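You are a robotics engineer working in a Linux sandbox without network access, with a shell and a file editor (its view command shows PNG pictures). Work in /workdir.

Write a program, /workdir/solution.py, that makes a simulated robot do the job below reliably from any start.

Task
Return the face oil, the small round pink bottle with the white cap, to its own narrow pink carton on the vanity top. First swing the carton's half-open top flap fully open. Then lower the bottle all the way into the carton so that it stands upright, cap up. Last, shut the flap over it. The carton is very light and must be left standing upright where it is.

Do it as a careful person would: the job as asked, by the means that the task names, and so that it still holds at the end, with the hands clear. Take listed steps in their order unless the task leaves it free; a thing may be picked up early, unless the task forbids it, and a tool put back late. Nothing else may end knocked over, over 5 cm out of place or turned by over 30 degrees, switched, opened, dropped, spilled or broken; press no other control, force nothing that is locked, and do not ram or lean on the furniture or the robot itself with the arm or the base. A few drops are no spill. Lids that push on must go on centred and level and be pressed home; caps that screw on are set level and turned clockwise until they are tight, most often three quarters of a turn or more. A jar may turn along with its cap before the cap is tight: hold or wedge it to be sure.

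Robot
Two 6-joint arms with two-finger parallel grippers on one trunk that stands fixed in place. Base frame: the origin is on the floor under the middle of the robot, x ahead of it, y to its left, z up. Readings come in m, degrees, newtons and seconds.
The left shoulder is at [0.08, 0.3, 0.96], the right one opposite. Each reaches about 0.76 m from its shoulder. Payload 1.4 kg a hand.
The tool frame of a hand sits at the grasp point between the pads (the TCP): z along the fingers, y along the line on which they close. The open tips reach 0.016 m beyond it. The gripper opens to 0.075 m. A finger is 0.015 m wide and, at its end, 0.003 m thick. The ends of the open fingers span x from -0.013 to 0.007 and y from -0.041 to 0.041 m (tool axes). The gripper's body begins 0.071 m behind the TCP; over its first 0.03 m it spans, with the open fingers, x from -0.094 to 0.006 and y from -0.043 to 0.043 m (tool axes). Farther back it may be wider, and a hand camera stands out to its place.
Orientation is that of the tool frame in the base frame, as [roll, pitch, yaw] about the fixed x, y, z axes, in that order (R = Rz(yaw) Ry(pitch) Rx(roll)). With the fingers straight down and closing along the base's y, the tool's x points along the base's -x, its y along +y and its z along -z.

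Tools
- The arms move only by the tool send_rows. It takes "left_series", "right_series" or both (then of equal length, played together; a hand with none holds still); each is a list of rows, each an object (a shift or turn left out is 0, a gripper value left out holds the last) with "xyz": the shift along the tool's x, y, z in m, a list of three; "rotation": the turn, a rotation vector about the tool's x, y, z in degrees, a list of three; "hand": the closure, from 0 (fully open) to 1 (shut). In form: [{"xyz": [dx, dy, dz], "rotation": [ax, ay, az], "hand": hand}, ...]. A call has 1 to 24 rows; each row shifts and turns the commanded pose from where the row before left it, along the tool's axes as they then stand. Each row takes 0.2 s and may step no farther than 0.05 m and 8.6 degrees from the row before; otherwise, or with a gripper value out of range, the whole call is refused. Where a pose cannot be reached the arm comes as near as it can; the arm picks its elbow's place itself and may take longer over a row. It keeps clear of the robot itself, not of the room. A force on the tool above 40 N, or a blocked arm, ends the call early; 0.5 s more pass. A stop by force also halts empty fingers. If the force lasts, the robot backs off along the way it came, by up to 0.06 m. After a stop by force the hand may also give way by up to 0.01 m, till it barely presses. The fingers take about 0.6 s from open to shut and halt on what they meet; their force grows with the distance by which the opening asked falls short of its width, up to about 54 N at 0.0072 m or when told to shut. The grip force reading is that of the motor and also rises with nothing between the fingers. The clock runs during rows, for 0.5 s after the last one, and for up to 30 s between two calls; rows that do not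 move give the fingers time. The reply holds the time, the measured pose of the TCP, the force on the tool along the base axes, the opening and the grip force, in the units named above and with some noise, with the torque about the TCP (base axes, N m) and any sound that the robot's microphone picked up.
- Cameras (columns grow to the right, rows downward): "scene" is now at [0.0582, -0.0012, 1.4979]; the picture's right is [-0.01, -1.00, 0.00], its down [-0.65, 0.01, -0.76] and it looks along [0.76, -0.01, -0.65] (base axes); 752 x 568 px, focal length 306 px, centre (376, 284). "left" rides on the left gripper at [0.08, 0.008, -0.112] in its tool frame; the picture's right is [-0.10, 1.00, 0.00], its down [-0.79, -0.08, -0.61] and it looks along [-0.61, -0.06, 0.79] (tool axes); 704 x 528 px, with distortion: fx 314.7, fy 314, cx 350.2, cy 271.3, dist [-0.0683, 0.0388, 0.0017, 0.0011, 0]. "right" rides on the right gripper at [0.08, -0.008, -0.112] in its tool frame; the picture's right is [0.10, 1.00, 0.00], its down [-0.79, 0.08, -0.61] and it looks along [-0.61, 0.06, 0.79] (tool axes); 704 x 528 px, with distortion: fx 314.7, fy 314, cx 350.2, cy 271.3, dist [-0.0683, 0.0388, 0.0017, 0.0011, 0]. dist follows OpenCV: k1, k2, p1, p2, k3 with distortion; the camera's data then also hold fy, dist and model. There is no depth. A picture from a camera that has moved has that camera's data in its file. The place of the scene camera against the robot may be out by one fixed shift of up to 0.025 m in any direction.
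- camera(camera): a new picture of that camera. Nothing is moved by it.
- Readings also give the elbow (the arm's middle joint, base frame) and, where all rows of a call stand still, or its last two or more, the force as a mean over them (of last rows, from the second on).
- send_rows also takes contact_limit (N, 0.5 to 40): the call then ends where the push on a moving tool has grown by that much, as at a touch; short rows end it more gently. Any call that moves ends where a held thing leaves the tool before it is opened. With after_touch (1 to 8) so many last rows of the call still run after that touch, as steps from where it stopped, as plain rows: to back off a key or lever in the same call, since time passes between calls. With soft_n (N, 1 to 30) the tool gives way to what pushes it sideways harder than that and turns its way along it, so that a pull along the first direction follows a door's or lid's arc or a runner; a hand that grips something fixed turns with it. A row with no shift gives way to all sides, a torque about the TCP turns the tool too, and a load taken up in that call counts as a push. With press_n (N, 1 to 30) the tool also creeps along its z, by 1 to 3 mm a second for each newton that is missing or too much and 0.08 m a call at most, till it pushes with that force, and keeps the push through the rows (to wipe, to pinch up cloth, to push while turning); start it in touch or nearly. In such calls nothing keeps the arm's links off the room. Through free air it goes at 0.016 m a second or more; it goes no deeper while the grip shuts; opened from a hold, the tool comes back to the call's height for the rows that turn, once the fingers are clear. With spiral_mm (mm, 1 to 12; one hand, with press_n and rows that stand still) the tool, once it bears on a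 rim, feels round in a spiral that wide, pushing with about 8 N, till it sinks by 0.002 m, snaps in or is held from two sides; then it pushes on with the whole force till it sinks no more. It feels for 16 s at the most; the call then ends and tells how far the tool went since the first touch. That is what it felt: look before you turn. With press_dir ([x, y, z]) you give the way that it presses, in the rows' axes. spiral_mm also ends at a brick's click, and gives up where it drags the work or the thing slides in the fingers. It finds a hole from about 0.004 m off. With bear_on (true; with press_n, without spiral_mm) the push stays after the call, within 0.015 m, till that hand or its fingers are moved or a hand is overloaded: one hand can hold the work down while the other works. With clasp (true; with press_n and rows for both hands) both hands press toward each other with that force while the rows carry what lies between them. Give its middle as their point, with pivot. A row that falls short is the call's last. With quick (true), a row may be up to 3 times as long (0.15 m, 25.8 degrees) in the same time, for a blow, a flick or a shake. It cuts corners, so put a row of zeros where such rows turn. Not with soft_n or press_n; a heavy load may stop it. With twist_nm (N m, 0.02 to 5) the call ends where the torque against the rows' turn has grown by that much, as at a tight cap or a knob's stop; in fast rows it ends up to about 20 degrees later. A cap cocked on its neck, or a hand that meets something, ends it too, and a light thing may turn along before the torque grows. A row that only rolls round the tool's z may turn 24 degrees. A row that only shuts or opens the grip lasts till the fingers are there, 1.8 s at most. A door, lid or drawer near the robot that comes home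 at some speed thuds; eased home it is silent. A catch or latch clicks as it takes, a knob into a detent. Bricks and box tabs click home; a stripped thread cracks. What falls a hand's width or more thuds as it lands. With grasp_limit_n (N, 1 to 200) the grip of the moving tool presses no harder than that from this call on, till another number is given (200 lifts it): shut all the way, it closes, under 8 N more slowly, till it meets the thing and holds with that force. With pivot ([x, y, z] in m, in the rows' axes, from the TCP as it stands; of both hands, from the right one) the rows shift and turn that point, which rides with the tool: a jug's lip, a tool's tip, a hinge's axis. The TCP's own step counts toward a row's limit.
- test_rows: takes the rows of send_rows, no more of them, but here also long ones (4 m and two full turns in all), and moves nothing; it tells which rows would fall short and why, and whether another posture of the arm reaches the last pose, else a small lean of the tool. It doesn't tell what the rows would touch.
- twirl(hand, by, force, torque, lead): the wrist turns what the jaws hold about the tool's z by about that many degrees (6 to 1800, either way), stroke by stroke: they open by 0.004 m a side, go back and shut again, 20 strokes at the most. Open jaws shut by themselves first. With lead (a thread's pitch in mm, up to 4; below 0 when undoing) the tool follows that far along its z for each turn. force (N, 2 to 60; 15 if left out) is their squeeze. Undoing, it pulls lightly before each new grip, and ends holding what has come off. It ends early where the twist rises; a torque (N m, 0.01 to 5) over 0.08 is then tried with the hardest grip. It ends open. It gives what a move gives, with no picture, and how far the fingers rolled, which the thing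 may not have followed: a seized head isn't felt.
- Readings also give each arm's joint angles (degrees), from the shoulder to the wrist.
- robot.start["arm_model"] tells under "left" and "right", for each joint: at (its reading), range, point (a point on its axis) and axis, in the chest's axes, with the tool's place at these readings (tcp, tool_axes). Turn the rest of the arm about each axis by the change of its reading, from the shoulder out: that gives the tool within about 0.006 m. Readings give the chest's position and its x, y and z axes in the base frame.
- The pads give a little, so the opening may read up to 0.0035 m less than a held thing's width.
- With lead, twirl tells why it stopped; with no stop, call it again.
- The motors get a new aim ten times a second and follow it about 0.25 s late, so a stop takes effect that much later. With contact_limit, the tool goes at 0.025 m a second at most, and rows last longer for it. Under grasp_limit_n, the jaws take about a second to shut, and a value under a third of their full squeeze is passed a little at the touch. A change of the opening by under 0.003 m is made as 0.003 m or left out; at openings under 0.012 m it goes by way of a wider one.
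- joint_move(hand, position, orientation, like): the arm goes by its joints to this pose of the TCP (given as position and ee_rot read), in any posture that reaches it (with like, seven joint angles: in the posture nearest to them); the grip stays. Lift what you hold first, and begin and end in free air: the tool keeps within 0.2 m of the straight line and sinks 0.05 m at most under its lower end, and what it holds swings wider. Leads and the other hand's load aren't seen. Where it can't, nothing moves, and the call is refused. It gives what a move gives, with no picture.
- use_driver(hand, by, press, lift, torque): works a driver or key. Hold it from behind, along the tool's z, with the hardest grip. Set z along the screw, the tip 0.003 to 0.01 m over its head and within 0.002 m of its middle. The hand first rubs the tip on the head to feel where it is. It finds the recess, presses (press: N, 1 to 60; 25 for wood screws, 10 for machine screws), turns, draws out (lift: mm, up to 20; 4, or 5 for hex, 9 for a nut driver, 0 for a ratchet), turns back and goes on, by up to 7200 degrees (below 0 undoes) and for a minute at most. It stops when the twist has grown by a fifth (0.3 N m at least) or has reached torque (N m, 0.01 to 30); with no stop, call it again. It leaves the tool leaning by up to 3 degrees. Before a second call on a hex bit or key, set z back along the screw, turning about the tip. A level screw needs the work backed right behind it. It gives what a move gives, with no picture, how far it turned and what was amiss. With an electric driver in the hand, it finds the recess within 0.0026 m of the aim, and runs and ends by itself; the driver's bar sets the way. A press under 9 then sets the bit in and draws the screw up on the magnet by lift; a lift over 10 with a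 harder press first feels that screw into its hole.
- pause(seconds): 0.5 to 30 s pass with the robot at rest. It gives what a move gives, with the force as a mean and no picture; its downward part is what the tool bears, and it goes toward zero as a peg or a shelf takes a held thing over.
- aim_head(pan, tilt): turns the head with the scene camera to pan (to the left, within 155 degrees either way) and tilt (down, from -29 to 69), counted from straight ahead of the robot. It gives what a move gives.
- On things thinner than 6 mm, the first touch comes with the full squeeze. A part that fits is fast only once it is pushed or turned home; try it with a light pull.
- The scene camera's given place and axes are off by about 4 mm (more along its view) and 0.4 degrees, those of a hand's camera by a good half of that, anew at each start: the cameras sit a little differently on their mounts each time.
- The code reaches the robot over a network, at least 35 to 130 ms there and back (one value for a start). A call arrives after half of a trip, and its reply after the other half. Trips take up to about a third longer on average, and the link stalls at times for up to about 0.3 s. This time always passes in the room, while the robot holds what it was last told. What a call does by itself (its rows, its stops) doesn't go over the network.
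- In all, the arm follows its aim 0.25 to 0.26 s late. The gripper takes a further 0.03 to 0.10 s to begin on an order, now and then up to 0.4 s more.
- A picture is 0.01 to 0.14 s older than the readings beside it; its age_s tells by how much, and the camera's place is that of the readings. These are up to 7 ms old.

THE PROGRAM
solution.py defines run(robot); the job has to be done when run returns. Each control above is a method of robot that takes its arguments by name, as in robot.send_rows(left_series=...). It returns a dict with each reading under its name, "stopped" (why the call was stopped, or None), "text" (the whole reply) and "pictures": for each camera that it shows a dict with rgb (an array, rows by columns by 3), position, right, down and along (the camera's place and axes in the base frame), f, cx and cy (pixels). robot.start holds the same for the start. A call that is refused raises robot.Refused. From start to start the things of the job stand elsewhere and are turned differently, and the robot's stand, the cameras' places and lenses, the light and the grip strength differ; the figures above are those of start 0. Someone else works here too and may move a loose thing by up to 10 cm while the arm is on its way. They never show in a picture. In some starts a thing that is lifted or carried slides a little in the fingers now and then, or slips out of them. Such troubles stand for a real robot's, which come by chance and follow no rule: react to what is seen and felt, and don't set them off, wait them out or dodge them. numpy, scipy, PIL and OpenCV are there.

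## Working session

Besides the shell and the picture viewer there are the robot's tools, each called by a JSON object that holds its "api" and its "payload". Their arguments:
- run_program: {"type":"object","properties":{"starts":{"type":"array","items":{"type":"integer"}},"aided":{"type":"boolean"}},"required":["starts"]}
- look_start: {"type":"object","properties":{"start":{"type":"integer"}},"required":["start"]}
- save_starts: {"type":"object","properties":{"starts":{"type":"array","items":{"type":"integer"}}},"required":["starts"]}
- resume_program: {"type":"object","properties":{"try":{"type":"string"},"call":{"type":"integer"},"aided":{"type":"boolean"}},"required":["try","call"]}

Start 0 reads:
time: 0.0
left_position: [0.3063, 0.3003, 0.8847]
left_ee_rot: [179.5, 0.2, 179.8]
left_ft_force: [-0.9, -0.4, 1.3]
left_moment: [0.02, -0.01, -0.02]
left_opening: 0.075
left_gripper_force: 0.0
left_joint angles: [0.3, 7.9, 0.0, 118.3, 53.5, 90.5, 0.1]
left_elbow: [0.1161, 0.2999, 1.221]
right_position: [0.3073, -0.3001, 0.8847]
right_ee_rot: [179.6, 0.4, 179.9]
right_ft_force: [0.7, 0.8, 0.1]
right_moment: [0.02, -0.03, -0.01]
right_opening: 0.075
right_gripper_force: 0.1
right_joint angles: [-0.3, 7.9, 0.0, 118.3, 53.4, 89.6, -0.2]
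right_elbow: [0.1159, -0.3002, 1.221]
chest position: [-0.0, -0.0002, 0.96]
chest axes: [[1.0, 0.0, 0.0], [0.0, 1.0, 0.0], [0.0, 0.0, 1.0]]
head pan, tilt: [-0.7, 40.8]
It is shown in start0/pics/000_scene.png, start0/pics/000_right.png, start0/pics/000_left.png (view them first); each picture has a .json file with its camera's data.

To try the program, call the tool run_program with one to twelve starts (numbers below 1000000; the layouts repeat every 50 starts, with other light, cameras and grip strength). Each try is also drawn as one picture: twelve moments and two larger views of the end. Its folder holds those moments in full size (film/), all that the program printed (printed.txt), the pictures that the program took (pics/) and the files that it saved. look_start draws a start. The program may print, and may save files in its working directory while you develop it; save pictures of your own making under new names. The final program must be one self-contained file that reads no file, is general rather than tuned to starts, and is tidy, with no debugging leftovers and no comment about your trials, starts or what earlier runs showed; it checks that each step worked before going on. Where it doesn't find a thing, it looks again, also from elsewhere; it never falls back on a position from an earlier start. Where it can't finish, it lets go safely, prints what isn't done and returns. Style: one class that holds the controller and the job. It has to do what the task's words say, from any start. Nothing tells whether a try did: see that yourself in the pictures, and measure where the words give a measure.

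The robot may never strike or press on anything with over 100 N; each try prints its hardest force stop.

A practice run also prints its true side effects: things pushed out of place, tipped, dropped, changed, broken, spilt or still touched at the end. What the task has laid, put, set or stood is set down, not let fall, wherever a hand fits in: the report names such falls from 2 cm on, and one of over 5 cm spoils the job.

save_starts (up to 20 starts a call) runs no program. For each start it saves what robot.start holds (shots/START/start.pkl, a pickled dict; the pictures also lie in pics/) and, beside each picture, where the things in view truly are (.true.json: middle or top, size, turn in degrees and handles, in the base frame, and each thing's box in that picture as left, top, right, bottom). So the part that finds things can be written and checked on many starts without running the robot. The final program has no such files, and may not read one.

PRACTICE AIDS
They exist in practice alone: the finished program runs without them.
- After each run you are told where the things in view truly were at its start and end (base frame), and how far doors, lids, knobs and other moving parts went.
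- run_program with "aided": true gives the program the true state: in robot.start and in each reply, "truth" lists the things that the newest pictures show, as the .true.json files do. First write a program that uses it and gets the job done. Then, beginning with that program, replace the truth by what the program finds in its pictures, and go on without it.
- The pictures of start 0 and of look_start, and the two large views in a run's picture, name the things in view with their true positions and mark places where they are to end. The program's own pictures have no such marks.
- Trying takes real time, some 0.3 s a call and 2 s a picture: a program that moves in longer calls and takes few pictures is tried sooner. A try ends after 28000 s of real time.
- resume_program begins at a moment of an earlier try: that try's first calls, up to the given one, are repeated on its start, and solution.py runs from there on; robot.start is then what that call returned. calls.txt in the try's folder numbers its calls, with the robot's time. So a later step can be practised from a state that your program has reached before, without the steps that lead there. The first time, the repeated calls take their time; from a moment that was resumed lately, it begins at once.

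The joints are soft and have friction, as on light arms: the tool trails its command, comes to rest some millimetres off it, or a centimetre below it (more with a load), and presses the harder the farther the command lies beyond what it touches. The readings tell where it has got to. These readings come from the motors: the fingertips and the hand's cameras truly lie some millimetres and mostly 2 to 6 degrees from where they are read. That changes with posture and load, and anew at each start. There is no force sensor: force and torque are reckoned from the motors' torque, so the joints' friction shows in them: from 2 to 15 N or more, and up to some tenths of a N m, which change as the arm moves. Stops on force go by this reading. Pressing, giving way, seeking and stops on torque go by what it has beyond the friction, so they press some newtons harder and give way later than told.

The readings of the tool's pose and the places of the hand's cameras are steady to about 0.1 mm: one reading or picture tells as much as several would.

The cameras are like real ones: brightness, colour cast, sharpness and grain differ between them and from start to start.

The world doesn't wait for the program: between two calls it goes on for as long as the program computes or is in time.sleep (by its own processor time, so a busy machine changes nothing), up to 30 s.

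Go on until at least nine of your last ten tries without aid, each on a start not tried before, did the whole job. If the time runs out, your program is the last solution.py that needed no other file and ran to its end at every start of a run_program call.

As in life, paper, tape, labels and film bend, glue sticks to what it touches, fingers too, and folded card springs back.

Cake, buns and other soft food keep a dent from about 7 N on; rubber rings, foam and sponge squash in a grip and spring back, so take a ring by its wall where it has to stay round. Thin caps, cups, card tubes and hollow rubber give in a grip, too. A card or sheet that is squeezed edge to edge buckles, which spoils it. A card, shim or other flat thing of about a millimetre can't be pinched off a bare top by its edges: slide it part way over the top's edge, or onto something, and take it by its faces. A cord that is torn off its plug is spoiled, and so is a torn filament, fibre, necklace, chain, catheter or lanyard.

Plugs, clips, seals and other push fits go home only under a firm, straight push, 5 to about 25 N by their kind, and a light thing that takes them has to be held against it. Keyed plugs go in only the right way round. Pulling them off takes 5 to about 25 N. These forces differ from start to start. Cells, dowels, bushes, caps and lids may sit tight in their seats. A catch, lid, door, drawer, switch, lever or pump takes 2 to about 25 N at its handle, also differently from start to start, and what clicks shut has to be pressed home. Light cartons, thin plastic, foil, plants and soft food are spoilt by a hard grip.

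```bash
cd /workdir; ls -laR . | head -50; cat start0/pics/*.json; nproc; python3 -c "import cv2, scipy, numpy; print(cv2.__version__, scipy.__version__, numpy.__version__)"
```

```text
.:
total 16
drwxr-xr-x  4 agent agent 4096 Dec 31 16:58 .
drwxr-xr-x 22 root  root  4096 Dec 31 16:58 ..
drwxr-xr-x  2 agent agent 4096 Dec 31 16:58 pics
drwxr-xr-x  3 agent agent 4096 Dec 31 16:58 start0

./pics:
total 8
drwxr-xr-x 2 agent agent 4096 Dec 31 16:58 .
drwxr-xr-x 4 agent agent 4096 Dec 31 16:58 ..

./start0:
total 12
drwxr-xr-x 3 agent agent 4096 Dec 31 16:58 .
drwxr-xr-x 4 agent agent 4096 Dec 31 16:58 ..
drwxr-xr-x 2 agent agent 4096 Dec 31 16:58 pics

./start0/pics:
total 1628
drwxr-xr-x 2 agent agent   4096 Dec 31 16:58 .
drwxr-xr-x 3 agent agent   4096 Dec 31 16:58 ..
-rw-r--r-- 1 agent agent    275 Jan  1  1970 000_left.json
-rw-r--r-- 1 agent agent 440758 Jan  1  1970 000_left.png
-rw-r--r-- 1 agent agent    276 Jan  1  1970 000_right.json
-rw-r--r-- 1 agent agent 602929 Jan  1  1970 000_right.png
-rw-r--r-- 1 agent agent    199 Jan  1  1970 000_scene.json
-rw-r--r-- 1 agent agent 597640 Jan  1  1970 000_scene.png
{"position": [0.2255, 0.307, 0.9964], "right": [0.0988, 0.9951, 0.0084], "down": [0.7842, -0.083, 0.6148], "along": [0.6125, -0.0542, -0.7886], "f": 314.7, "cx": 350.2, "cy": 271.3, "fy": 314.0, "dist": [-0.0683, 0.0388, 0.0017, 0.0011, 0], "model": "radial", "age_s": 0.052}{"position": [0.2268, -0.3089, 0.9963], "right": [-0.098, 0.9952, 0.0069], "down": [0.7822, 0.0727, 0.6186], "along": [0.6152, 0.0659, -0.7856], "f": 314.7, "cx": 350.2, "cy": 271.3, "fy": 314.0, "dist": [-0.0683, 0.0388, 0.0017, 0.0011, 0], "model": "radial", "age_s": 0.043}{"position": [0.0582, -0.0012, 1.4979], "right": [-0.012, -0.9999, 0.0], "down": [-0.6538, 0.0079, -0.7566], "along":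 [0.7566, -0.0091, -0.6538], "f": 305.7, "cx": 376.0, "cy": 284.0, "age_s": 0.026}2
4.12.0 1.16.1 2.3.5
```

View /workdir/start0/pics/000_scene.png

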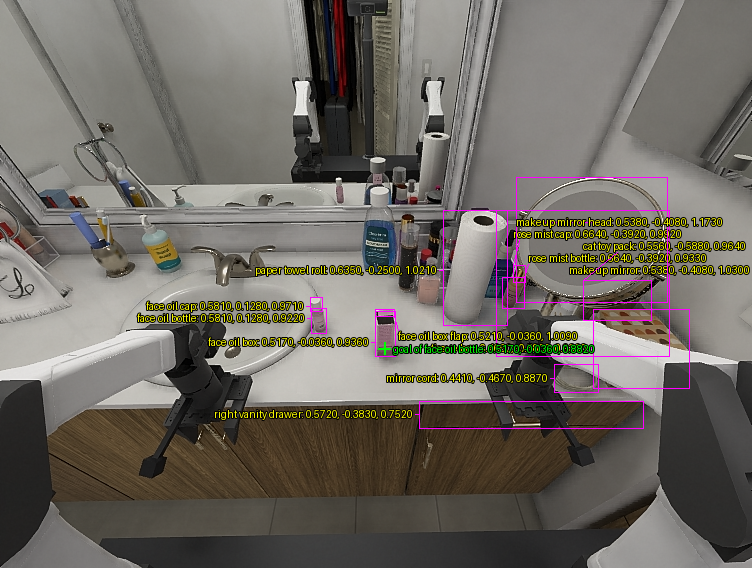

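View /workdir/start0/pics/000_right.png

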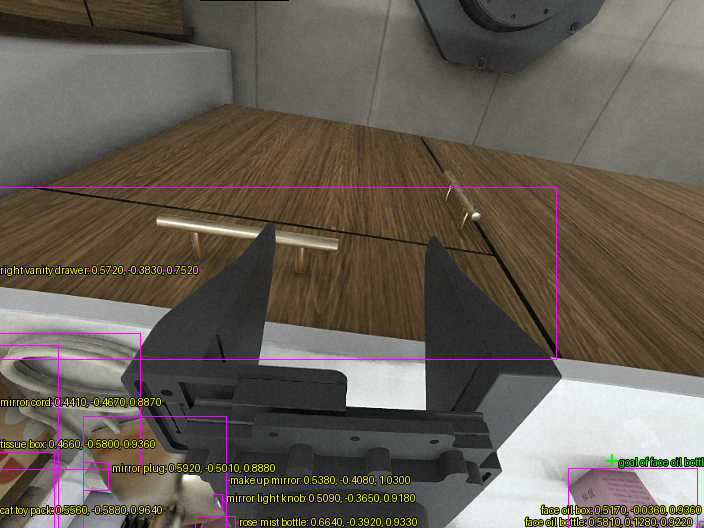

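View /workdir/start0/pics/000_left.png

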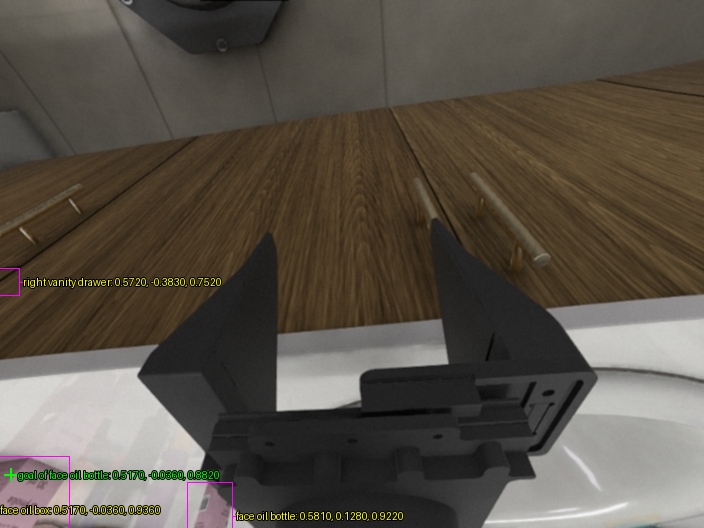

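{"api": "save_starts", "payload": {"starts": [0,1,2,3,4,5,6,7,8,9,10,11,12,13,14,15,16,17,18,19]}}

```text
shots/0: start.pkl, pics/000_scene.true.json, pics/000_right.true.json, pics/000_left.true.json
shots/1: start.pkl, pics/000_scene.true.json, pics/000_right.true.json, pics/000_left.true.json
shots/2: start.pkl, pics/000_scene.true.json, pics/000_right.true.json, pics/000_left.true.json
shots/3: start.pkl, pics/000_scene.true.json, pics/000_right.true.json, pics/000_left.true.json
shots/4: start.pkl, pics/000_scene.true.json, pics/000_right.true.json, pics/000_left.true.json
shots/5: start.pkl, pics/000_scene.true.json, pics/000_right.true.json, pics/000_left.true.json
shots/6: start.pkl, pics/000_scene.true.json, pics/000_right.true.json, pics/000_left.true.json
shots/7: start.pkl, pics/000_scene.true.json, pics/000_right.true.json, pics/000_left.true.json
shots/8: start.pkl, pics/000_scene.true.json, pics/000_right.true.json, pics/000_left.true.json
shots/9: start.pkl, pics/000_scene.true.json, pics/000_right.true.json, pics/000_left.true.json
shots/10: start.pkl, pics/000_scene.true.json, pics/000_right.true.json, pics/000_left.true.json
shots/11: start.pkl, pics/000_scene.true.json, pics/000_right.true.json, pics/000_left.true.json
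shots/12: start.pkl, pics/000_scene.true.json, pics/000_right.true.json, pics/000_left.true.json
shots/13: start.pkl, pics/000_scene.true.json, pics/000_right.true.json, pics/000_left.true.json
shots/14: start.pkl, pics/000_scene.true.json, pics/000_right.true.json, pics/000_left.true.json
shots/15: start.pkl, pics/000_scene.true.json, pics/000_right.true.json, pics/000_left.true.json
shots/16: start.pkl, pics/000_scene.true.json, pics/000_right.true.json, pics/000_left.true.json
shots/17: start.pkl, pics/000_scene.true.json, pics/000_right.true.json, pics/000_left.true.json
shots/18: start.pkl, pics/000_scene.true.json, pics/000_right.true.json, pics/000_left.true.json
shots/19: start.pkl, pics/000_scene.true.json, pics/000_right.true.json, pics/000_left.true.json
```

{"api": "look_start", "payload": {"start": 1}}

```text
time: 0.0
left_position: [0.3078, 0.2994, 0.8854]
left_ee_rot: [179.8, 0.6, 179.7]
left_ft_force: [0.4, -1.0, -0.1]
left_moment: [0.04, -0.01, -0.02]
left_opening: 0.0749
left_gripper_force: 0.0
left_joint angles: [0.3, 7.8, 0.0, 118.2, 53.4, 90.2, 0.0]
left_elbow: [0.1161, 0.3, 1.2219]
right_position: [0.3062, -0.3005, 0.8843]
right_ee_rot: [179.6, 0.2, -180.0]
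right_ft_force: [0.3, -0.6, -0.5]
right_moment: [0.01, -0.02, -0.02]
right_opening: 0.0749
right_gripper_force: 0.1
right_joint angles: [-0.3, 8.0, 0.0, 118.3, 53.5, 89.6, -0.3]
right_elbow: [0.1167, -0.2998, 1.2211]
chest position: [0.0001, 0.0, 0.96]
chest axes: [[1.0, 0.0, 0.0], [0.0, 1.0, 0.0], [0.0, 0.0, 1.0]]
head pan, tilt: [9.0, 54.5]
pictures: runs/002_start1/pics/000_scene.png, runs/002_start1/pics/000_right.png, runs/002_start1/pics/000_left.png
```

{"api": "save_starts", "payload": {"starts": [20,21,22,23,24,25,26,27,28,29,30,31,32,33,34,35,36,37,38,39]}}

```text
shots/20: start.pkl, pics/000_scene.true.json, pics/000_right.true.json, pics/000_left.true.json
shots/21: start.pkl, pics/000_scene.true.json, pics/000_right.true.json, pics/000_left.true.json
shots/22: start.pkl, pics/000_scene.true.json, pics/000_right.true.json, pics/000_left.true.json
shots/23: start.pkl, pics/000_scene.true.json, pics/000_right.true.json, pics/000_left.true.json
shots/24: start.pkl, pics/000_scene.true.json, pics/000_right.true.json, pics/000_left.true.json
shots/25: start.pkl, pics/000_scene.true.json, pics/000_right.true.json, pics/000_left.true.json
shots/26: start.pkl, pics/000_scene.true.json, pics/000_right.true.json, pics/000_left.true.json
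shots/27: start.pkl, pics/000_scene.true.json, pics/000_right.true.json, pics/000_left.true.json
shots/28: start.pkl, pics/000_scene.true.json, pics/000_right.true.json, pics/000_left.true.json
shots/29: start.pkl, pics/000_scene.true.json, pics/000_right.true.json, pics/000_left.true.json
shots/30: start.pkl, pics/000_scene.true.json, pics/000_right.true.json, pics/000_left.true.json
shots/31: start.pkl, pics/000_scene.true.json, pics/000_right.true.json, pics/000_left.true.json
shots/32: start.pkl, pics/000_scene.true.json, pics/000_right.true.json, pics/000_left.true.json
shots/33: start.pkl, pics/000_scene.true.json, pics/000_right.true.json, pics/000_left.true.json
shots/34: start.pkl, pics/000_scene.true.json, pics/000_right.true.json, pics/000_left.true.json
shots/35: start.pkl, pics/000_scene.true.json, pics/000_right.true.json, pics/000_left.true.json
shots/36: start.pkl, pics/000_scene.true.json, pics/000_right.true.json, pics/000_left.true.json
shots/37: start.pkl, pics/000_scene.true.json, pics/000_right.true.json, pics/000_left.true.json
shots/38: start.pkl, pics/000_scene.true.json, pics/000_right.true.json, pics/000_left.true.json
shots/39: start.pkl, pics/000_scene.true.json, pics/000_right.true.json, pics/000_left.true.json
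```

```bash
cd /workdir; cat shots/0/pics/000_scene.true.json; echo; ls shots/0/pics; python3 -c "
import pickle, pprint
s=pickle.load(open('shots/0/start.pkl','rb'))
for k,v in s.items():
    if k=='pictures':
        for c,p in v.items(): print(c,{a:(b if a!='rgb' else b.shape) for a,b in p.items()})
    else: pprint.pprint((k,v),width=200)
"
```

```text
{"time_s": 0.0, "things": [{"name": "face oil box flap", "centre": [0.521, -0.036, 1.009], "handles": [[0.508, -0.037, 1.022]], "moves": "turns", "axis": [-0.08, 1.0, 0.0], "pivot": [0.539, -0.034, 0.991], "now": 45.0, "shut_open": [0.0, 160.0], "box": [375, 309, 394, 316]}, {"name": "face oil bottle", "centre": [0.581, 0.128, 0.922], "size": [0.03, 0.03, 0.085], "yaw": 168.0, "tilt": 0, "foot_top_z": [0.88, 0.965], "box": [311, 308, 326, 333]}, {"name": "oil box", "top": [0.517, -0.036, 0.882], "size": [0.036, 0.042], "yaw": -85.0}, {"name": "mirror cord", "centre": [0.441, -0.467, 0.887], "corners": [[0.578, -0.497, 0.888], [0.422, -0.412, 0.883], [0.395, -0.471, 0.893], [0.578, -0.497, 0.888]], "top_z": 0.896, "box": [554, 364, 598, 392]}, {"name": "mirror light knob", "centre": [0.509, -0.365, 0.918], "handles": [[0.508, -0.364, 0.919]], "moves": "turns", "axis": [0.39, -0.58, -0.71], "pivot": [0.513, -0.37, 0.911], "now": 0.0, "shut_open": [0.0, 90.0]}, {"name": "makeup mirror", "centre": [0.538, -0.408, 1.03], "size": [0.272, 0.124, 0.3], "yaw": -146.0, "tilt": 0, "foot_top_z": [0.88, 1.18], "box": [496, 210, 669, 356]}, {"name": "right vanity drawer", "centre": [0.572, -0.383, 0.752], "handles": [[0.37, -0.383, 0.776]], "moves": "slides", "axis": [-1.0, 0.0, 0.0], "now": 0.0, "shut_open": [0.0, 0.36], "box": [419, 401, 643, 428]}, {"name": "tissue box", "centre": [0.466, -0.58, 0.936], "size": [0.114, 0.128, 0.112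], "yaw": -90.0, "tilt": 0, "foot_top_z": [0.88, 0.992], "box": [593, 309, 689, 388]}, {"name": "face oil cap", "centre": [0.581, 0.128, 0.971], "size": [0.024, 0.024, 0.027], "yaw": 168.0, "tilt": 0, "foot_top_z": [0.958, 0.985], "box": [310, 297, 322, 311]}, {"name": "face oil box", "centre": [0.517, -0.036, 0.936], "size": [0.038, 0.044, 0.111], "yaw": -85.0, "tilt": 0, "foot_top_z": [0.88, 0.991], "box": [375, 311, 395, 356]}, {"name": "mirror plug", "centre": [0.592, -0.501, 0.888], "size": [0.024, 0.016, 0.028], "yaw": -108.0, "tilt": 90, "foot_top_z": [0.88, 0.896]}, {"name": "paper towel roll", "centre": [0.635, -0.25, 1.021], "size": [0.096, 0.094, 0.283], "yaw": 110.0, "tilt": 0, "foot_top_z": [0.88, 1.163], "box": [443, 210, 507, 325]}, {"name": "rose mist bottle", "centre": [0.664, -0.392, 0.933], "size": [0.036, 0.036, 0.106], "yaw": -125.0, "tilt": 0, "foot_top_z": [0.88, 0.986], "box": [502, 277, 524, 308]}, {"name": "cat toy pack", "centre": [0.556, -0.588, 0.964], "size": [0.094, 0.027, 0.168], "yaw": -98.0, "tilt": 0, "foot_top_z": [0.88, 1.048], "box": [583, 280, 651, 320]}, {"name": "rose mist cap", "centre": [0.664, -0.392, 0.992], "size": [0.024, 0.024, 0.038], "yaw": -125.0, "tilt": 0, "foot_top_z": [0.973, 1.011], "box": [513, 265, 525, 282]}, {"name": "makeup mirror head", "centre": [0.538, -0.408, 1.173], "handles": [[0.5, -0.351, 1.082]], "moves": "turns", "axis": [0.83, 0.56, 0.0], "pivot": [0.538, -0.408, 1.173], "now": 37.0, "shut_open": [-20.0, 200.0], "box": [516, 177, 667, 302]}]}
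000_left.json
000_left.png
000_left.true.json
000_right.json
000_right.png
000_right.true.json
000_scene.json
000_scene.png
000_scene.true.json
('stopped', None)
('text',
 'time: 0.0\n'
 'left_position: [0.3063, 0.3003, 0.8847]\n'
 'left_ee_rot: [179.5, 0.2, 179.8]\n'
 'left_ft_force: [-0.9, -0.4, 1.3]\n'
 'left_moment: [0.02, -0.01, -0.02]\n'
 'left_opening: 0.075\n'
 'left_gripper_force: 0.0\n'
 'left_joint angles: [0.3, 7.9, 0.0, 118.3, 53.5, 90.5, 0.1]\n'
 'left_elbow: [0.1161, 0.2999, 1.221]\n'
 'right_position: [0.3073, -0.3001, 0.8847]\n'
 'right_ee_rot: [179.6, 0.4, 179.9]\n'
 'right_ft_force: [0.7, 0.8, 0.1]\n'
 'right_moment: [0.02, -0.03, -0.01]\n'
 'right_opening: 0.075\n'
 'right_gripper_force: 0.1\n'
 'right_joint angles: [-0.3, 7.9, 0.0, 118.3, 53.4, 89.6, -0.2]\n'
 'right_elbow: [0.1159, -0.3002, 1.221]\n'
 'chest position: [-0.0, -0.0002, 0.96]\n'
 'chest axes: [[1.0, 0.0, 0.0], [0.0, 1.0, 0.0], [0.0, 0.0, 1.0]]\n'
 'head pan, tilt: [-0.7, 40.8]')
('time', 0.0)
('left_position', [0.3063, 0.3003, 0.8847])
('left_ee_rot', [179.5, 0.2, 179.8])
('left_ft_force', [-0.9, -0.4, 1.3])
('left_moment', [0.02, -0.01, -0.02])
('left_opening', 0.075)
('left_gripper_force', 0.0)
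('left_joint angles', [0.3, 7.9, 0.0, 118.3, 53.5, 90.5, 0.1])
('left_elbow', [0.1161, 0.2999, 1.221])
('right_position', [0.3073, -0.3001, 0.8847])
('right_ee_rot', [179.6, 0.4, 179.9])
('right_ft_force', [0.7, 0.8, 0.1])
('right_moment', [0.02, -0.03, -0.01])
('right_opening', 0.075)
('right_gripper_force', 0.1)
('right_joint angles', [-0.3, 7.9, 0.0, 118.3, 53.4, 89.6, -0.2])
('right_elbow', [0.1159, -0.3002, 1.221])
('chest position', [-0.0, -0.0002, 0.96])
('chest axes', [[1.0, 0.0, 0.0], [0.0, 1.0, 0.0], [0.0, 0.0, 1.0]])
('head pan, tilt', [-0.7, 40.8])
scene {'position': array([ 5.8200e-02, -1.2000e-03,  1.4979e+00]), 'right': array([-0.012 , -0.9999,  0.    ]), 'down': array([-0.6538,  0.0079, -0.7566]), 'along': array([ 0.7566, -0.0091, -0.6538]), 'f': 305.7, 'cx': 376.0, 'cy': 284.0, 'age_s': 0.026, 'rgb': (568, 752, 3)}
right {'position': array([ 0.2268, -0.3089,  0.9963]), 'right': array([-0.098 ,  0.9952,  0.0069]), 'down': array([0.7822, 0.0727, 0.6186]), 'along': array([ 0.6152,  0.0659, -0.7856]), 'f': 314.7, 'cx': 350.2, 'cy': 271.3, 'fy': 314.0, 'dist': array([-0.0683,  0.0388,  0.0017,  0.0011,  0.    ]), 'model': 'radial', 'age_s': 0.043, 'rgb': (528, 704, 3)}
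left {'position': array([0.2255, 0.307 , 0.9964]), 'right': array([0.0988, 0.9951, 0.0084]), 'down': array([ 0.7842, -0.083 ,  0.6148]), 'along': array([ 0.6125, -0.0542, -0.7886]), 'f': 314.7, 'cx': 350.2, 'cy': 271.3, 'fy': 314.0, 'dist': array([-0.0683,  0.0388,  0.0017,  0.0011,  0.    ]), 'model': 'radial', 'age_s': 0.052, 'rgb': (528, 704, 3)}
('arm_model',
 {'left': {'at': [0.26, 7.9, 0.0, 118.34, 53.53, 90.46, 0.1],
           'axis': [[0.0, 0.0, -1.0], [0.0045, 1.0, 0.0], [0.0, 0.0, 0.0], [0.0045, 1.0, 0.0], [0.0045, 1.0, 0.0], [1.0, -0.0045, 0.004], [-0.0041, -0.008, 1.0]],
           'point': [[0.06, 0.3, -0.0409], [0.08, 0.2999, 0.0], [0.08, 0.2999, 0.0], [0.1163, 0.2997, 0.2615], [0.3493, 0.2987, 0.165], [0.3891, 0.2985, 0.0912], [0.3498, 0.299, 0.0558]],
           'range': [[-148.0, 173.0], [-88.0, 118.0], [0.0, 0.0], [2.0, 175.0], [-88.0, 88.0], [2.0, 178.0], [-118.0, 118.0]],
           'slides': [False, False, False, False, False, False, False],
           'tcp': [0.3063, 0.3002, -0.0754],
           'tool_axes': [[-1.0, 0.0029, -0.004], [0.0028, 1.0, 0.008], [0.0041, 0.008, -1.0]]},
  'right': {'at': [-0.29, 7.92, 0.0, 118.27, 53.41, 89.56, -0.2],
            'axis': [[0.0, 0.0, 1.0], [0.005, 1.0, 0.0], [0.0, 0.0, 0.0], [0.005, 1.0, 0.0], [0.005, 1.0, 0.0], [-1.0, 0.005, -0.0069], [0.007, 0.0077, -0.9999]],
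            'point': [[0.06, -0.3, -0.0409], [0.08, -0.3001, 0.0], [0.08, -0.3001, 0.0], [0.1164, -0.3003, 0.2615], [0.3495, -0.3014, 0.1652], [0.3895, -0.3017, 0.0915], [0.3503, -0.3012, 0.0559]],
            'range': [[-148.0, 173.0], [-88.0, 118.0], [0.0, 0.0], [2.0, 175.0], [-88.0, 88.0], [2.0, 178.0], [-118.0, 118.0]],
            'slides': [False, False, False, False, False, False, False],
            'tcp': [0.3072, -0.3001, -0.0754],
            'tool_axes': [[-1.0, 0.0015, -0.0069], [0.0014, 1.0, 0.0077], [0.007, 0.0077, -0.9999]]}})
```

View /workdir/runs/002_start1/pics/000_scene.png

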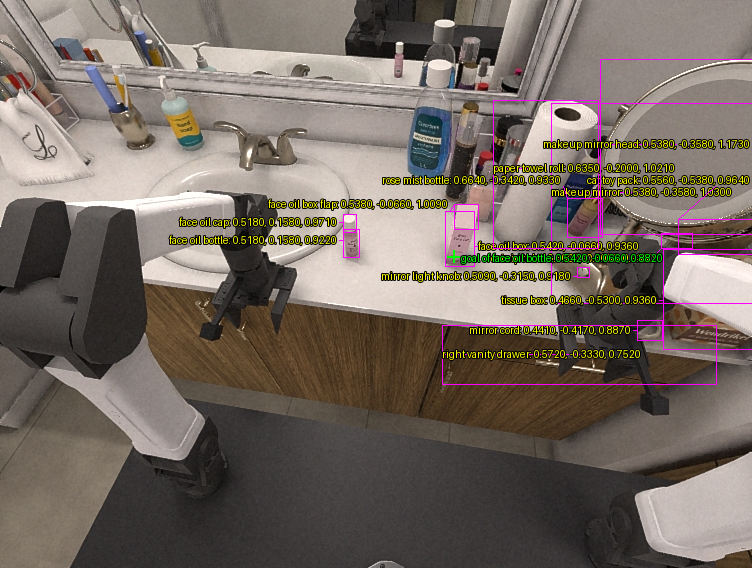

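```bash
cd /workdir; cat > tab.py <<'E'
import json,pickle,glob,numpy as np
for i in range(50):
    try: t=json.load(open(f'shots/{i}/pics/000_scene.true.json'))['things']
    except: continue
    d={x['name']:x for x in t}
    s=pickle.load(open(f'shots/{i}/start.pkl','rb'))
    f=d.get('face oil box flap',{});b=d.get('face oil bottle',{});c=d.get('face oil box',{});p=d.get('paper towel roll',{})
    hd=None
    if f:
        v=np.array(f['pivot'])-np.array(c['centre']); hd=round(np.degrees(np.arctan2(v[1],v[0])))
    print(i,'box',c.get('centre'),c.get('size'),c.get('yaw'),'hingedir',hd,'now',f.get('now'),f.get('shut_open'),'bot',b.get('centre'),b.get('size'),'towel',p.get('centre'),s['head pan, tilt'],s['pictures']['scene']['f'], s['left_position'])
E
python3 tab.py
```

```text
0 box [0.517, -0.036, 0.936] [0.038, 0.044, 0.111] -85.0 hingedir 5 now 45.0 [0.0, 160.0] bot [0.581, 0.128, 0.922] [0.03, 0.03, 0.085] towel [0.635, -0.25, 1.021] [-0.7, 40.8] 305.7 [0.3063, 0.3003, 0.8847]
1 box [0.542, -0.066, 0.936] [0.038, 0.044, 0.111] 90.0 hingedir 180 now 45.0 [0.0, 160.0] bot [0.518, 0.158, 0.922] [0.03, 0.03, 0.085] towel [0.635, -0.2, 1.021] [9.0, 54.5] 349.5 [0.3078, 0.2994, 0.8854]
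2 box [0.532, 0.041, 0.936] [0.038, 0.044, 0.111] -56.0 hingedir 34 now 45.0 [0.0, 160.0] bot [0.585, 0.109, 0.922] [0.03, 0.03, 0.085] towel [0.635, -0.2, 1.021] [-6.6, 59.3] 295.7 [0.3077, 0.298, 0.8846]
3 box [0.51, -0.015, 0.936] [0.038, 0.044, 0.111] 133.0 hingedir -137 now 45.0 [0.0, 160.0] bot [0.542, 0.114, 0.922] [0.03, 0.03, 0.085] towel [0.585, -0.2, 1.021] [-6.9, 57.0] 387.7 [0.3057, 0.3026, 0.8844]
4 box [0.515, -0.043, 0.936] [0.038, 0.044, 0.111] 96.0 hingedir -175 now 45.0 [0.0, 160.0] bot [0.629, 0.109, 0.922] [0.03, 0.03, 0.085] towel [0.635, -0.25, 1.021] [-11.2, 50.9] 325.0 [0.3022, 0.3005, 0.8924]
5 box [0.583, -0.014, 0.936] [0.038, 0.044, 0.111] -158.0 hingedir -68 now 45.0 [0.0, 160.0] bot [0.506, -0.014, 0.922] [0.03, 0.03, 0.085] towel [0.685, -0.25, 1.021] [-11.7, 46.7] 388.3 [0.3978, 0.3034, 0.8857]
6 box [0.566, -0.075, 0.936] [0.038, 0.044, 0.111] -41.0 hingedir 51 now 45.0 [0.0, 160.0] bot [0.599, 0.024, 0.922] [0.03, 0.03, 0.085] towel [0.635, -0.25, 1.021] [-19.2, 51.6] 294.1 [0.3026, 0.3019, 0.8914]
7 box [0.475, -0.024, 0.936] [0.038, 0.044, 0.111] -175.0 hingedir -85 now 45.0 [0.0, 160.0] bot [0.627, 0.117, 0.922] [0.03, 0.03, 0.085] towel [0.635, -0.25, 1.021] [5.7, 37.4] 289.5 [0.3067, 0.3004, 0.8849]Traceback (most recent call last):
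  File "/workdir/tab.py", line 10, in <module>
    v=np.array(f['pivot'])-np.array(c['centre']); hd=round(np.degrees(np.arctan2(v[1],v[0])))
                                    ~^^^^^^^^^^
KeyError: 'centre'
```

```bash
cd /workdir; sed -i "s/    if f:/    if f and 'centre' in c:/" tab.py; python3 tab.py | sed 's/\[0.038, 0.044, 0.111\]//; s/\[0.03, 0.03, 0.085\]//; s/\[0.0, 160.0\]//'; cat shots/8/pics/000_scene.true.json
```

```text
0 box [0.517, -0.036, 0.936]  -85.0 hingedir 5 now 45.0  bot [0.581, 0.128, 0.922]  towel [0.635, -0.25, 1.021] [-0.7, 40.8] 305.7 [0.3063, 0.3003, 0.8847]
1 box [0.542, -0.066, 0.936]  90.0 hingedir 180 now 45.0  bot [0.518, 0.158, 0.922]  towel [0.635, -0.2, 1.021] [9.0, 54.5] 349.5 [0.3078, 0.2994, 0.8854]
2 box [0.532, 0.041, 0.936]  -56.0 hingedir 34 now 45.0  bot [0.585, 0.109, 0.922]  towel [0.635, -0.2, 1.021] [-6.6, 59.3] 295.7 [0.3077, 0.298, 0.8846]
3 box [0.51, -0.015, 0.936]  133.0 hingedir -137 now 45.0  bot [0.542, 0.114, 0.922]  towel [0.585, -0.2, 1.021] [-6.9, 57.0] 387.7 [0.3057, 0.3026, 0.8844]
4 box [0.515, -0.043, 0.936]  96.0 hingedir -175 now 45.0  bot [0.629, 0.109, 0.922]  towel [0.635, -0.25, 1.021] [-11.2, 50.9] 325.0 [0.3022, 0.3005, 0.8924]
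5 box [0.583, -0.014, 0.936]  -158.0 hingedir -68 now 45.0  bot [0.506, -0.014, 0.922]  towel [0.685, -0.25, 1.021] [-11.7, 46.7] 388.3 [0.3978, 0.3034, 0.8857]
6 box [0.566, -0.075, 0.936]  -41.0 hingedir 51 now 45.0  bot [0.599, 0.024, 0.922]  towel [0.635, -0.25, 1.021] [-19.2, 51.6] 294.1 [0.3026, 0.3019, 0.8914]
7 box [0.475, -0.024, 0.936]  -175.0 hingedir -85 now 45.0  bot [0.627, 0.117, 0.922]  towel [0.635, -0.25, 1.021] [5.7, 37.4] 289.5 [0.3067, 0.3004, 0.8849]
8 box None None None hingedir None now 45.0  bot [0.623, 0.075, 0.922]  towel [0.635, -0.2, 1.021] [-18.5, 56.1] 302.0 [0.3061, 0.3013, 0.8851]
9 box [0.631, 0.154, 0.936]  -5.0 hingedir 85 now 45.0  bot [0.529, 0.088, 0.922]  towel None [24.3, 33.6] 282.8 [0.3082, 0.3018, 0.8848]
10 box [0.619, 0.109, 0.936]  151.0 hingedir -120 now 45.0  bot [0.459, 0.094, 0.922]  towel None [8.5, 46.8] 377.4 [0.306, 0.2977, 0.8849]
11 box None None None hingedir None now 45.0  bot [0.448, 0.213, 0.922]  towel [0.635, -0.15, 1.021] [3.2, 43.3] 339.8 [0.3064, 0.301, 0.885]
12 box [0.493, -0.045, 0.936]  85.0 hingedir 175 now 45.0  bot [0.528, 0.223, 0.922]  towel [0.585, -0.15, 1.021] [4.0, 40.0] 352.1 [0.3056, 0.3023, 0.8845]
13 box [0.581, 0.015, 0.936]  49.0 hingedir 139 now 45.0  bot [0.575, -0.063, 0.922]  towel [0.585, -0.35, 1.021] [-15.0, 45.8] 313.3 [0.3097, 0.3003, 0.8863]
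14 box [0.525, 0.092, 0.936]  -76.0 hingedir 13 now 45.0  bot [0.444, -0.014, 0.922]  towel [0.585, -0.25, 1.021] [-9.3, 40.7] 332.9 [0.3069, 0.3002, 0.8851]
15 box None None None hingedir None now 45.0  bot [0.533, 0.041, 0.922]  towel [0.635, -0.2, 1.021] [-14.4, 36.5] 333.6 [0.3062, 0.3003, 0.8843]
16 box [0.589, 0.135, 0.936]  -66.0 hingedir 24 now 45.0  bot [0.522, 0.03, 0.922]  towel [0.635, -0.2, 1.021] [-1.0, 39.5] 335.3 [0.3067, 0.2995, 0.8848]
17 box [0.485, -0.123, 0.936]  105.0 hingedir -164 now 45.0  bot [0.43, 0.044, 0.922]  towel [0.585, -0.25, 1.021] [11.7, 53.8] 319.5 [0.3089, 0.2978, 0.8931]
18 box [0.603, 0.185, 0.936]  -70.0 hingedir 21 now 45.0  bot [0.435, 0.172, 0.922]  towel None [16.7, 56.4] 294.3 [0.3048, 0.2985, 0.8851]
19 box [0.535, 0.055, 0.936]  50.0 hingedir 141 now 45.0  bot [0.464, 0.136, 0.922]  towel [0.635, -0.2, 1.021] [-8.9, 39.9] 309.4 [0.3062, 0.299, 0.8847]
20 box None None None hingedir None now 45.0  bot [0.462, -0.001, 0.922]  towel [0.635, -0.3, 1.021] [-9.4, 41.9] 331.8 [0.3057, 0.298, 0.8846]
21 box None None None hingedir None now 45.0  bot [0.561, 0.167, 0.922]  towel [0.635, -0.2, 1.021] [18.8, 52.2] 352.9 [0.3057, 0.3021, 0.8848]
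22 box [0.557, -0.046, 0.936]  62.0 hingedir 152 now 45.0  bot [0.502, 0.151, 0.922]  towel [0.685, -0.2, 1.021] [-1.7, 41.9] 363.8 [0.394, 0.297, 0.8898]
23 box [0.511, 0.06, 0.936]  143.0 hingedir -127 now 45.0  bot [0.416, 0.099, 0.922]  towel [0.585, -0.15, 1.021] [1.2, 48.5] 359.0 [0.3062, 0.3002, 0.884]
24 box [0.604, 0.105, 0.936]  -155.0 hingedir -66 now 45.0  bot [0.621, 0.164, 0.922]  towel [0.635, -0.2, 1.021] [28.1, 33.1] 293.0 [0.3064, 0.2982, 0.8854]
25 box [0.532, -0.095, 0.936]  82.0 hingedir 172 now 45.0  bot [0.499, 0.054, 0.922]  towel [0.585, -0.2, 1.021] [-0.3, 58.0] 391.0 [0.3065, 0.3012, 0.8847]
26 box [0.526, 0.079, 0.936]  158.0 hingedir -112 now 45.0  bot [0.547, 0.226, 0.922]  towel [0.585, -0.15, 1.021] [-0.9, 46.2] 362.5 [0.3069, 0.3003, 0.8843]
27 box [0.616, -0.111, 0.936]  44.0 hingedir 133 now 45.0  bot [0.496, -0.047, 0.922]  towel [0.635, -0.25, 1.021] [13.2, 43.3] 304.2 [0.3057, 0.2999, 0.8842]
28 box None None None hingedir None now 45.0  bot [0.454, 0.051, 0.922]  towel [0.585, -0.2, 1.021] [14.7, 40.4] 349.6 [0.3062, 0.3005, 0.8852]
29 box [0.624, -0.015, 0.936]  -173.0 hingedir -82 now 45.0  bot [0.53, 0.157, 0.922]  towel [0.735, -0.2, 1.021] [-10.6, 54.7] 298.1 [0.3976, 0.2968, 0.8851]
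30 box [0.506, -0.109, 0.936]  54.0 hingedir 144 now 45.0  bot [0.516, -0.014, 0.922]  towel [0.635, -0.25, 1.021] [-3.1, 41.1] 346.3 [0.3057, 0.3023, 0.8843]
31 box [0.529, -0.122, 0.936]  -50.0 hingedir 39 now 45.0  bot [0.577, 0.008, 0.922]  towel [0.585, -0.25, 1.021] [-20.9, 56.6] 382.0 [0.496, 0.2991, 0.885]
32 box [0.487, -0.038, 0.936]  95.0 hingedir -175 now 45.0  bot [0.464, 0.106, 0.922]  towel [0.635, -0.25, 1.021] [-8.8, 58.3] 310.2 [0.3054, 0.3013, 0.8852]
33 box None None None hingedir None now 45.0  bot [0.542, -0.038, 0.922]  towel [0.635, -0.3, 1.021] [-5.1, 39.6] 321.8 [0.3028, 0.2983, 0.8909]
34 box [0.501, -0.044, 0.936]  165.0 hingedir -106 now 45.0  bot [0.599, 0.007, 0.922]  towel [0.585, -0.25, 1.021] [-9.6, 55.5] 321.3 [0.3063, 0.3019, 0.8837]
35 box None None None hingedir None now 45.0  bot [0.486, 0.039, 0.922]  towel [0.585, -0.25, 1.021] [-9.6, 51.5] 385.4 [0.3055, 0.2998, 0.8865]
36 box [0.585, -0.081, 0.936]  -122.0 hingedir -32 now 45.0  bot [0.594, 0.025, 0.922]  towel [0.635, -0.2, 1.021] [-18.0, 51.8] 366.2 [0.3064, 0.2979, 0.8853]
37 box None None None hingedir None now 45.0  bot [0.499, 0.057, 0.922]  towel None [-6.2, 56.9] 349.9 [0.3071, 0.3014, 0.8848]
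38 box [0.498, 0.051, 0.936]  108.0 hingedir -162 now 45.0  bot [0.467, 0.117, 0.922]  towel [0.635, -0.2, 1.021] [13.2, 39.1] 301.1 [0.3026, 0.2998, 0.8887]
39 box [0.53, 0.077, 0.936]  -136.0 hingedir -47 now 45.0  bot [0.466, 0.177, 0.922]  towel [0.635, -0.2, 1.021] [16.6, 54.1] 319.6 [0.303, 0.3003, 0.8903]
{"time_s": 0.0, "things": [{"name": "face oil box flap", "centre": [0.602, -0.013, 1.009], "handles": [[0.609, -0.002, 1.022]], "moves": "turns", "axis": [0.83, -0.55, 0.0], "pivot": [0.592, -0.028, 0.991], "now": 45.0, "shut_open": [0.0, 160.0], "box": [283, 188, 307, 212]}, {"name": "face oil bottle", "centre": [0.623, 0.075, 0.922], "size": [0.03, 0.03, 0.085], "yaw": 133.0, "tilt": 0, "foot_top_z": [0.88, 0.965], "box": [256, 218, 276, 244]}, {"name": "oil box", "top": [0.604, -0.01, 0.882], "size": [0.036, 0.042], "yaw": 146.0}, {"name": "mirror cord", "centre": [0.441, -0.417, 0.887], "corners": [[0.578, -0.447, 0.888], [0.422, -0.362, 0.883], [0.395, -0.421, 0.893], [0.578, -0.447, 0.888]], "top_z": 0.896, "box": [478, 238, 491, 258]}, {"name": "mirror light knob", "centre": [0.509, -0.315, 0.918], "handles": [[0.508, -0.314, 0.919]], "moves": "turns", "axis": [0.39, -0.58, -0.71], "pivot": [0.513, -0.32, 0.911], "now": 0.0, "shut_open": [0.0, 90.0], "box": [423, 220, 432, 229]}, {"name": "makeup mirror", "centre": [0.538, -0.358, 1.03], "size": [0.272, 0.124, 0.3], "yaw": -146.0, "tilt": 0, "foot_top_z": [0.88, 1.18], "box": [400, 89, 532, 245]}, {"name": "tissue box", "centre": [0.466, -0.53, 0.936], "size": [0.114, 0.128, 0.112], "yaw": -90.0, "tilt": 0, "foot_top_z": [0.88, 0.992], "box": [487, 173, 540, 249]}, {"name": "right vanity drawer", "centre": [0.572, -0.333, 0.752], "handles": [[0.37, -0.333, 0.776]], "moves": "slides", "axis": [-1.0, 0.0, 0.0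], "now": 0.0, "shut_open": [0.0, 0.36], "box": [350, 252, 530, 327]}, {"name": "mirror plug", "centre": [0.592, -0.451, 0.888], "size": [0.024, 0.016, 0.028], "yaw": -108.0, "tilt": 90, "foot_top_z": [0.88, 0.896]}, {"name": "cat toy pack", "centre": [0.556, -0.538, 0.964], "size": [0.094, 0.027, 0.168], "yaw": -98.0, "tilt": 0, "foot_top_z": [0.88, 1.048], "box": [480, 145, 528, 184]}, {"name": "catnip tube", "centre": [0.6, -0.503, 0.938], "size": [0.029, 0.029, 0.117], "yaw": -120.0, "tilt": 0, "foot_top_z": [0.88, 0.997], "box": [470, 171, 484, 186]}, {"name": "rose mist bottle", "centre": [0.664, -0.342, 0.933], "size": [0.036, 0.036, 0.106], "yaw": -125.0, "tilt": 0, "foot_top_z": [0.88, 0.986], "box": [406, 168, 422, 199]}, {"name": "paper towel roll", "centre": [0.635, -0.2, 1.021], "size": [0.096, 0.094, 0.283], "yaw": 110.0, "tilt": 0, "foot_top_z": [0.88, 1.163], "box": [343, 96, 390, 225]}, {"name": "makeup mirror head", "centre": [0.538, -0.358, 1.173], "handles": [[0.5, -0.301, 1.082]], "moves": "turns", "axis": [0.83, 0.56, 0.0], "pivot": [0.538, -0.358, 1.173], "now": 37.0, "shut_open": [-20.0, 200.0], "box": [401, 36, 528, 177]}, {"name": "rose mist cap", "centre": [0.664, -0.342, 0.992], "size": [0.024, 0.024, 0.038], "yaw": -125.0, "tilt": 0, "foot_top_z": [0.973, 1.011], "box": [411, 156, 421, 170]}, {"name": "face oil cap", "centre": [0.623, 0.075, 0.971], "size": [0.024, 0.024, 0.027], "yaw": 133.0, "tilt": 0, "foot_top_z": [0.958, 0.985], "box": [252, 207, 266, 222]}]}
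```

{"api": "save_starts", "payload": {"starts": [40,41,42,43,44,45,46,47,48,49]}}

```text
shots/40: start.pkl, pics/000_scene.true.json, pics/000_right.true.json, pics/000_left.true.json
shots/41: start.pkl, pics/000_scene.true.json, pics/000_right.true.json, pics/000_left.true.json
shots/42: start.pkl, pics/000_scene.true.json, pics/000_right.true.json, pics/000_left.true.json
shots/43: start.pkl, pics/000_scene.true.json, pics/000_right.true.json, pics/000_left.true.json
shots/44: start.pkl, pics/000_scene.true.json, pics/000_right.true.json, pics/000_left.true.json
shots/45: start.pkl, pics/000_scene.true.json, pics/000_right.true.json, pics/000_left.true.json
shots/46: start.pkl, pics/000_scene.true.json, pics/000_right.true.json, pics/000_left.true.json
shots/47: start.pkl, pics/000_scene.true.json, pics/000_right.true.json, pics/000_left.true.json
shots/48: start.pkl, pics/000_scene.true.json, pics/000_right.true.json, pics/000_left.true.json
shots/49: start.pkl, pics/000_scene.true.json, pics/000_right.true.json, pics/000_left.true.json
```

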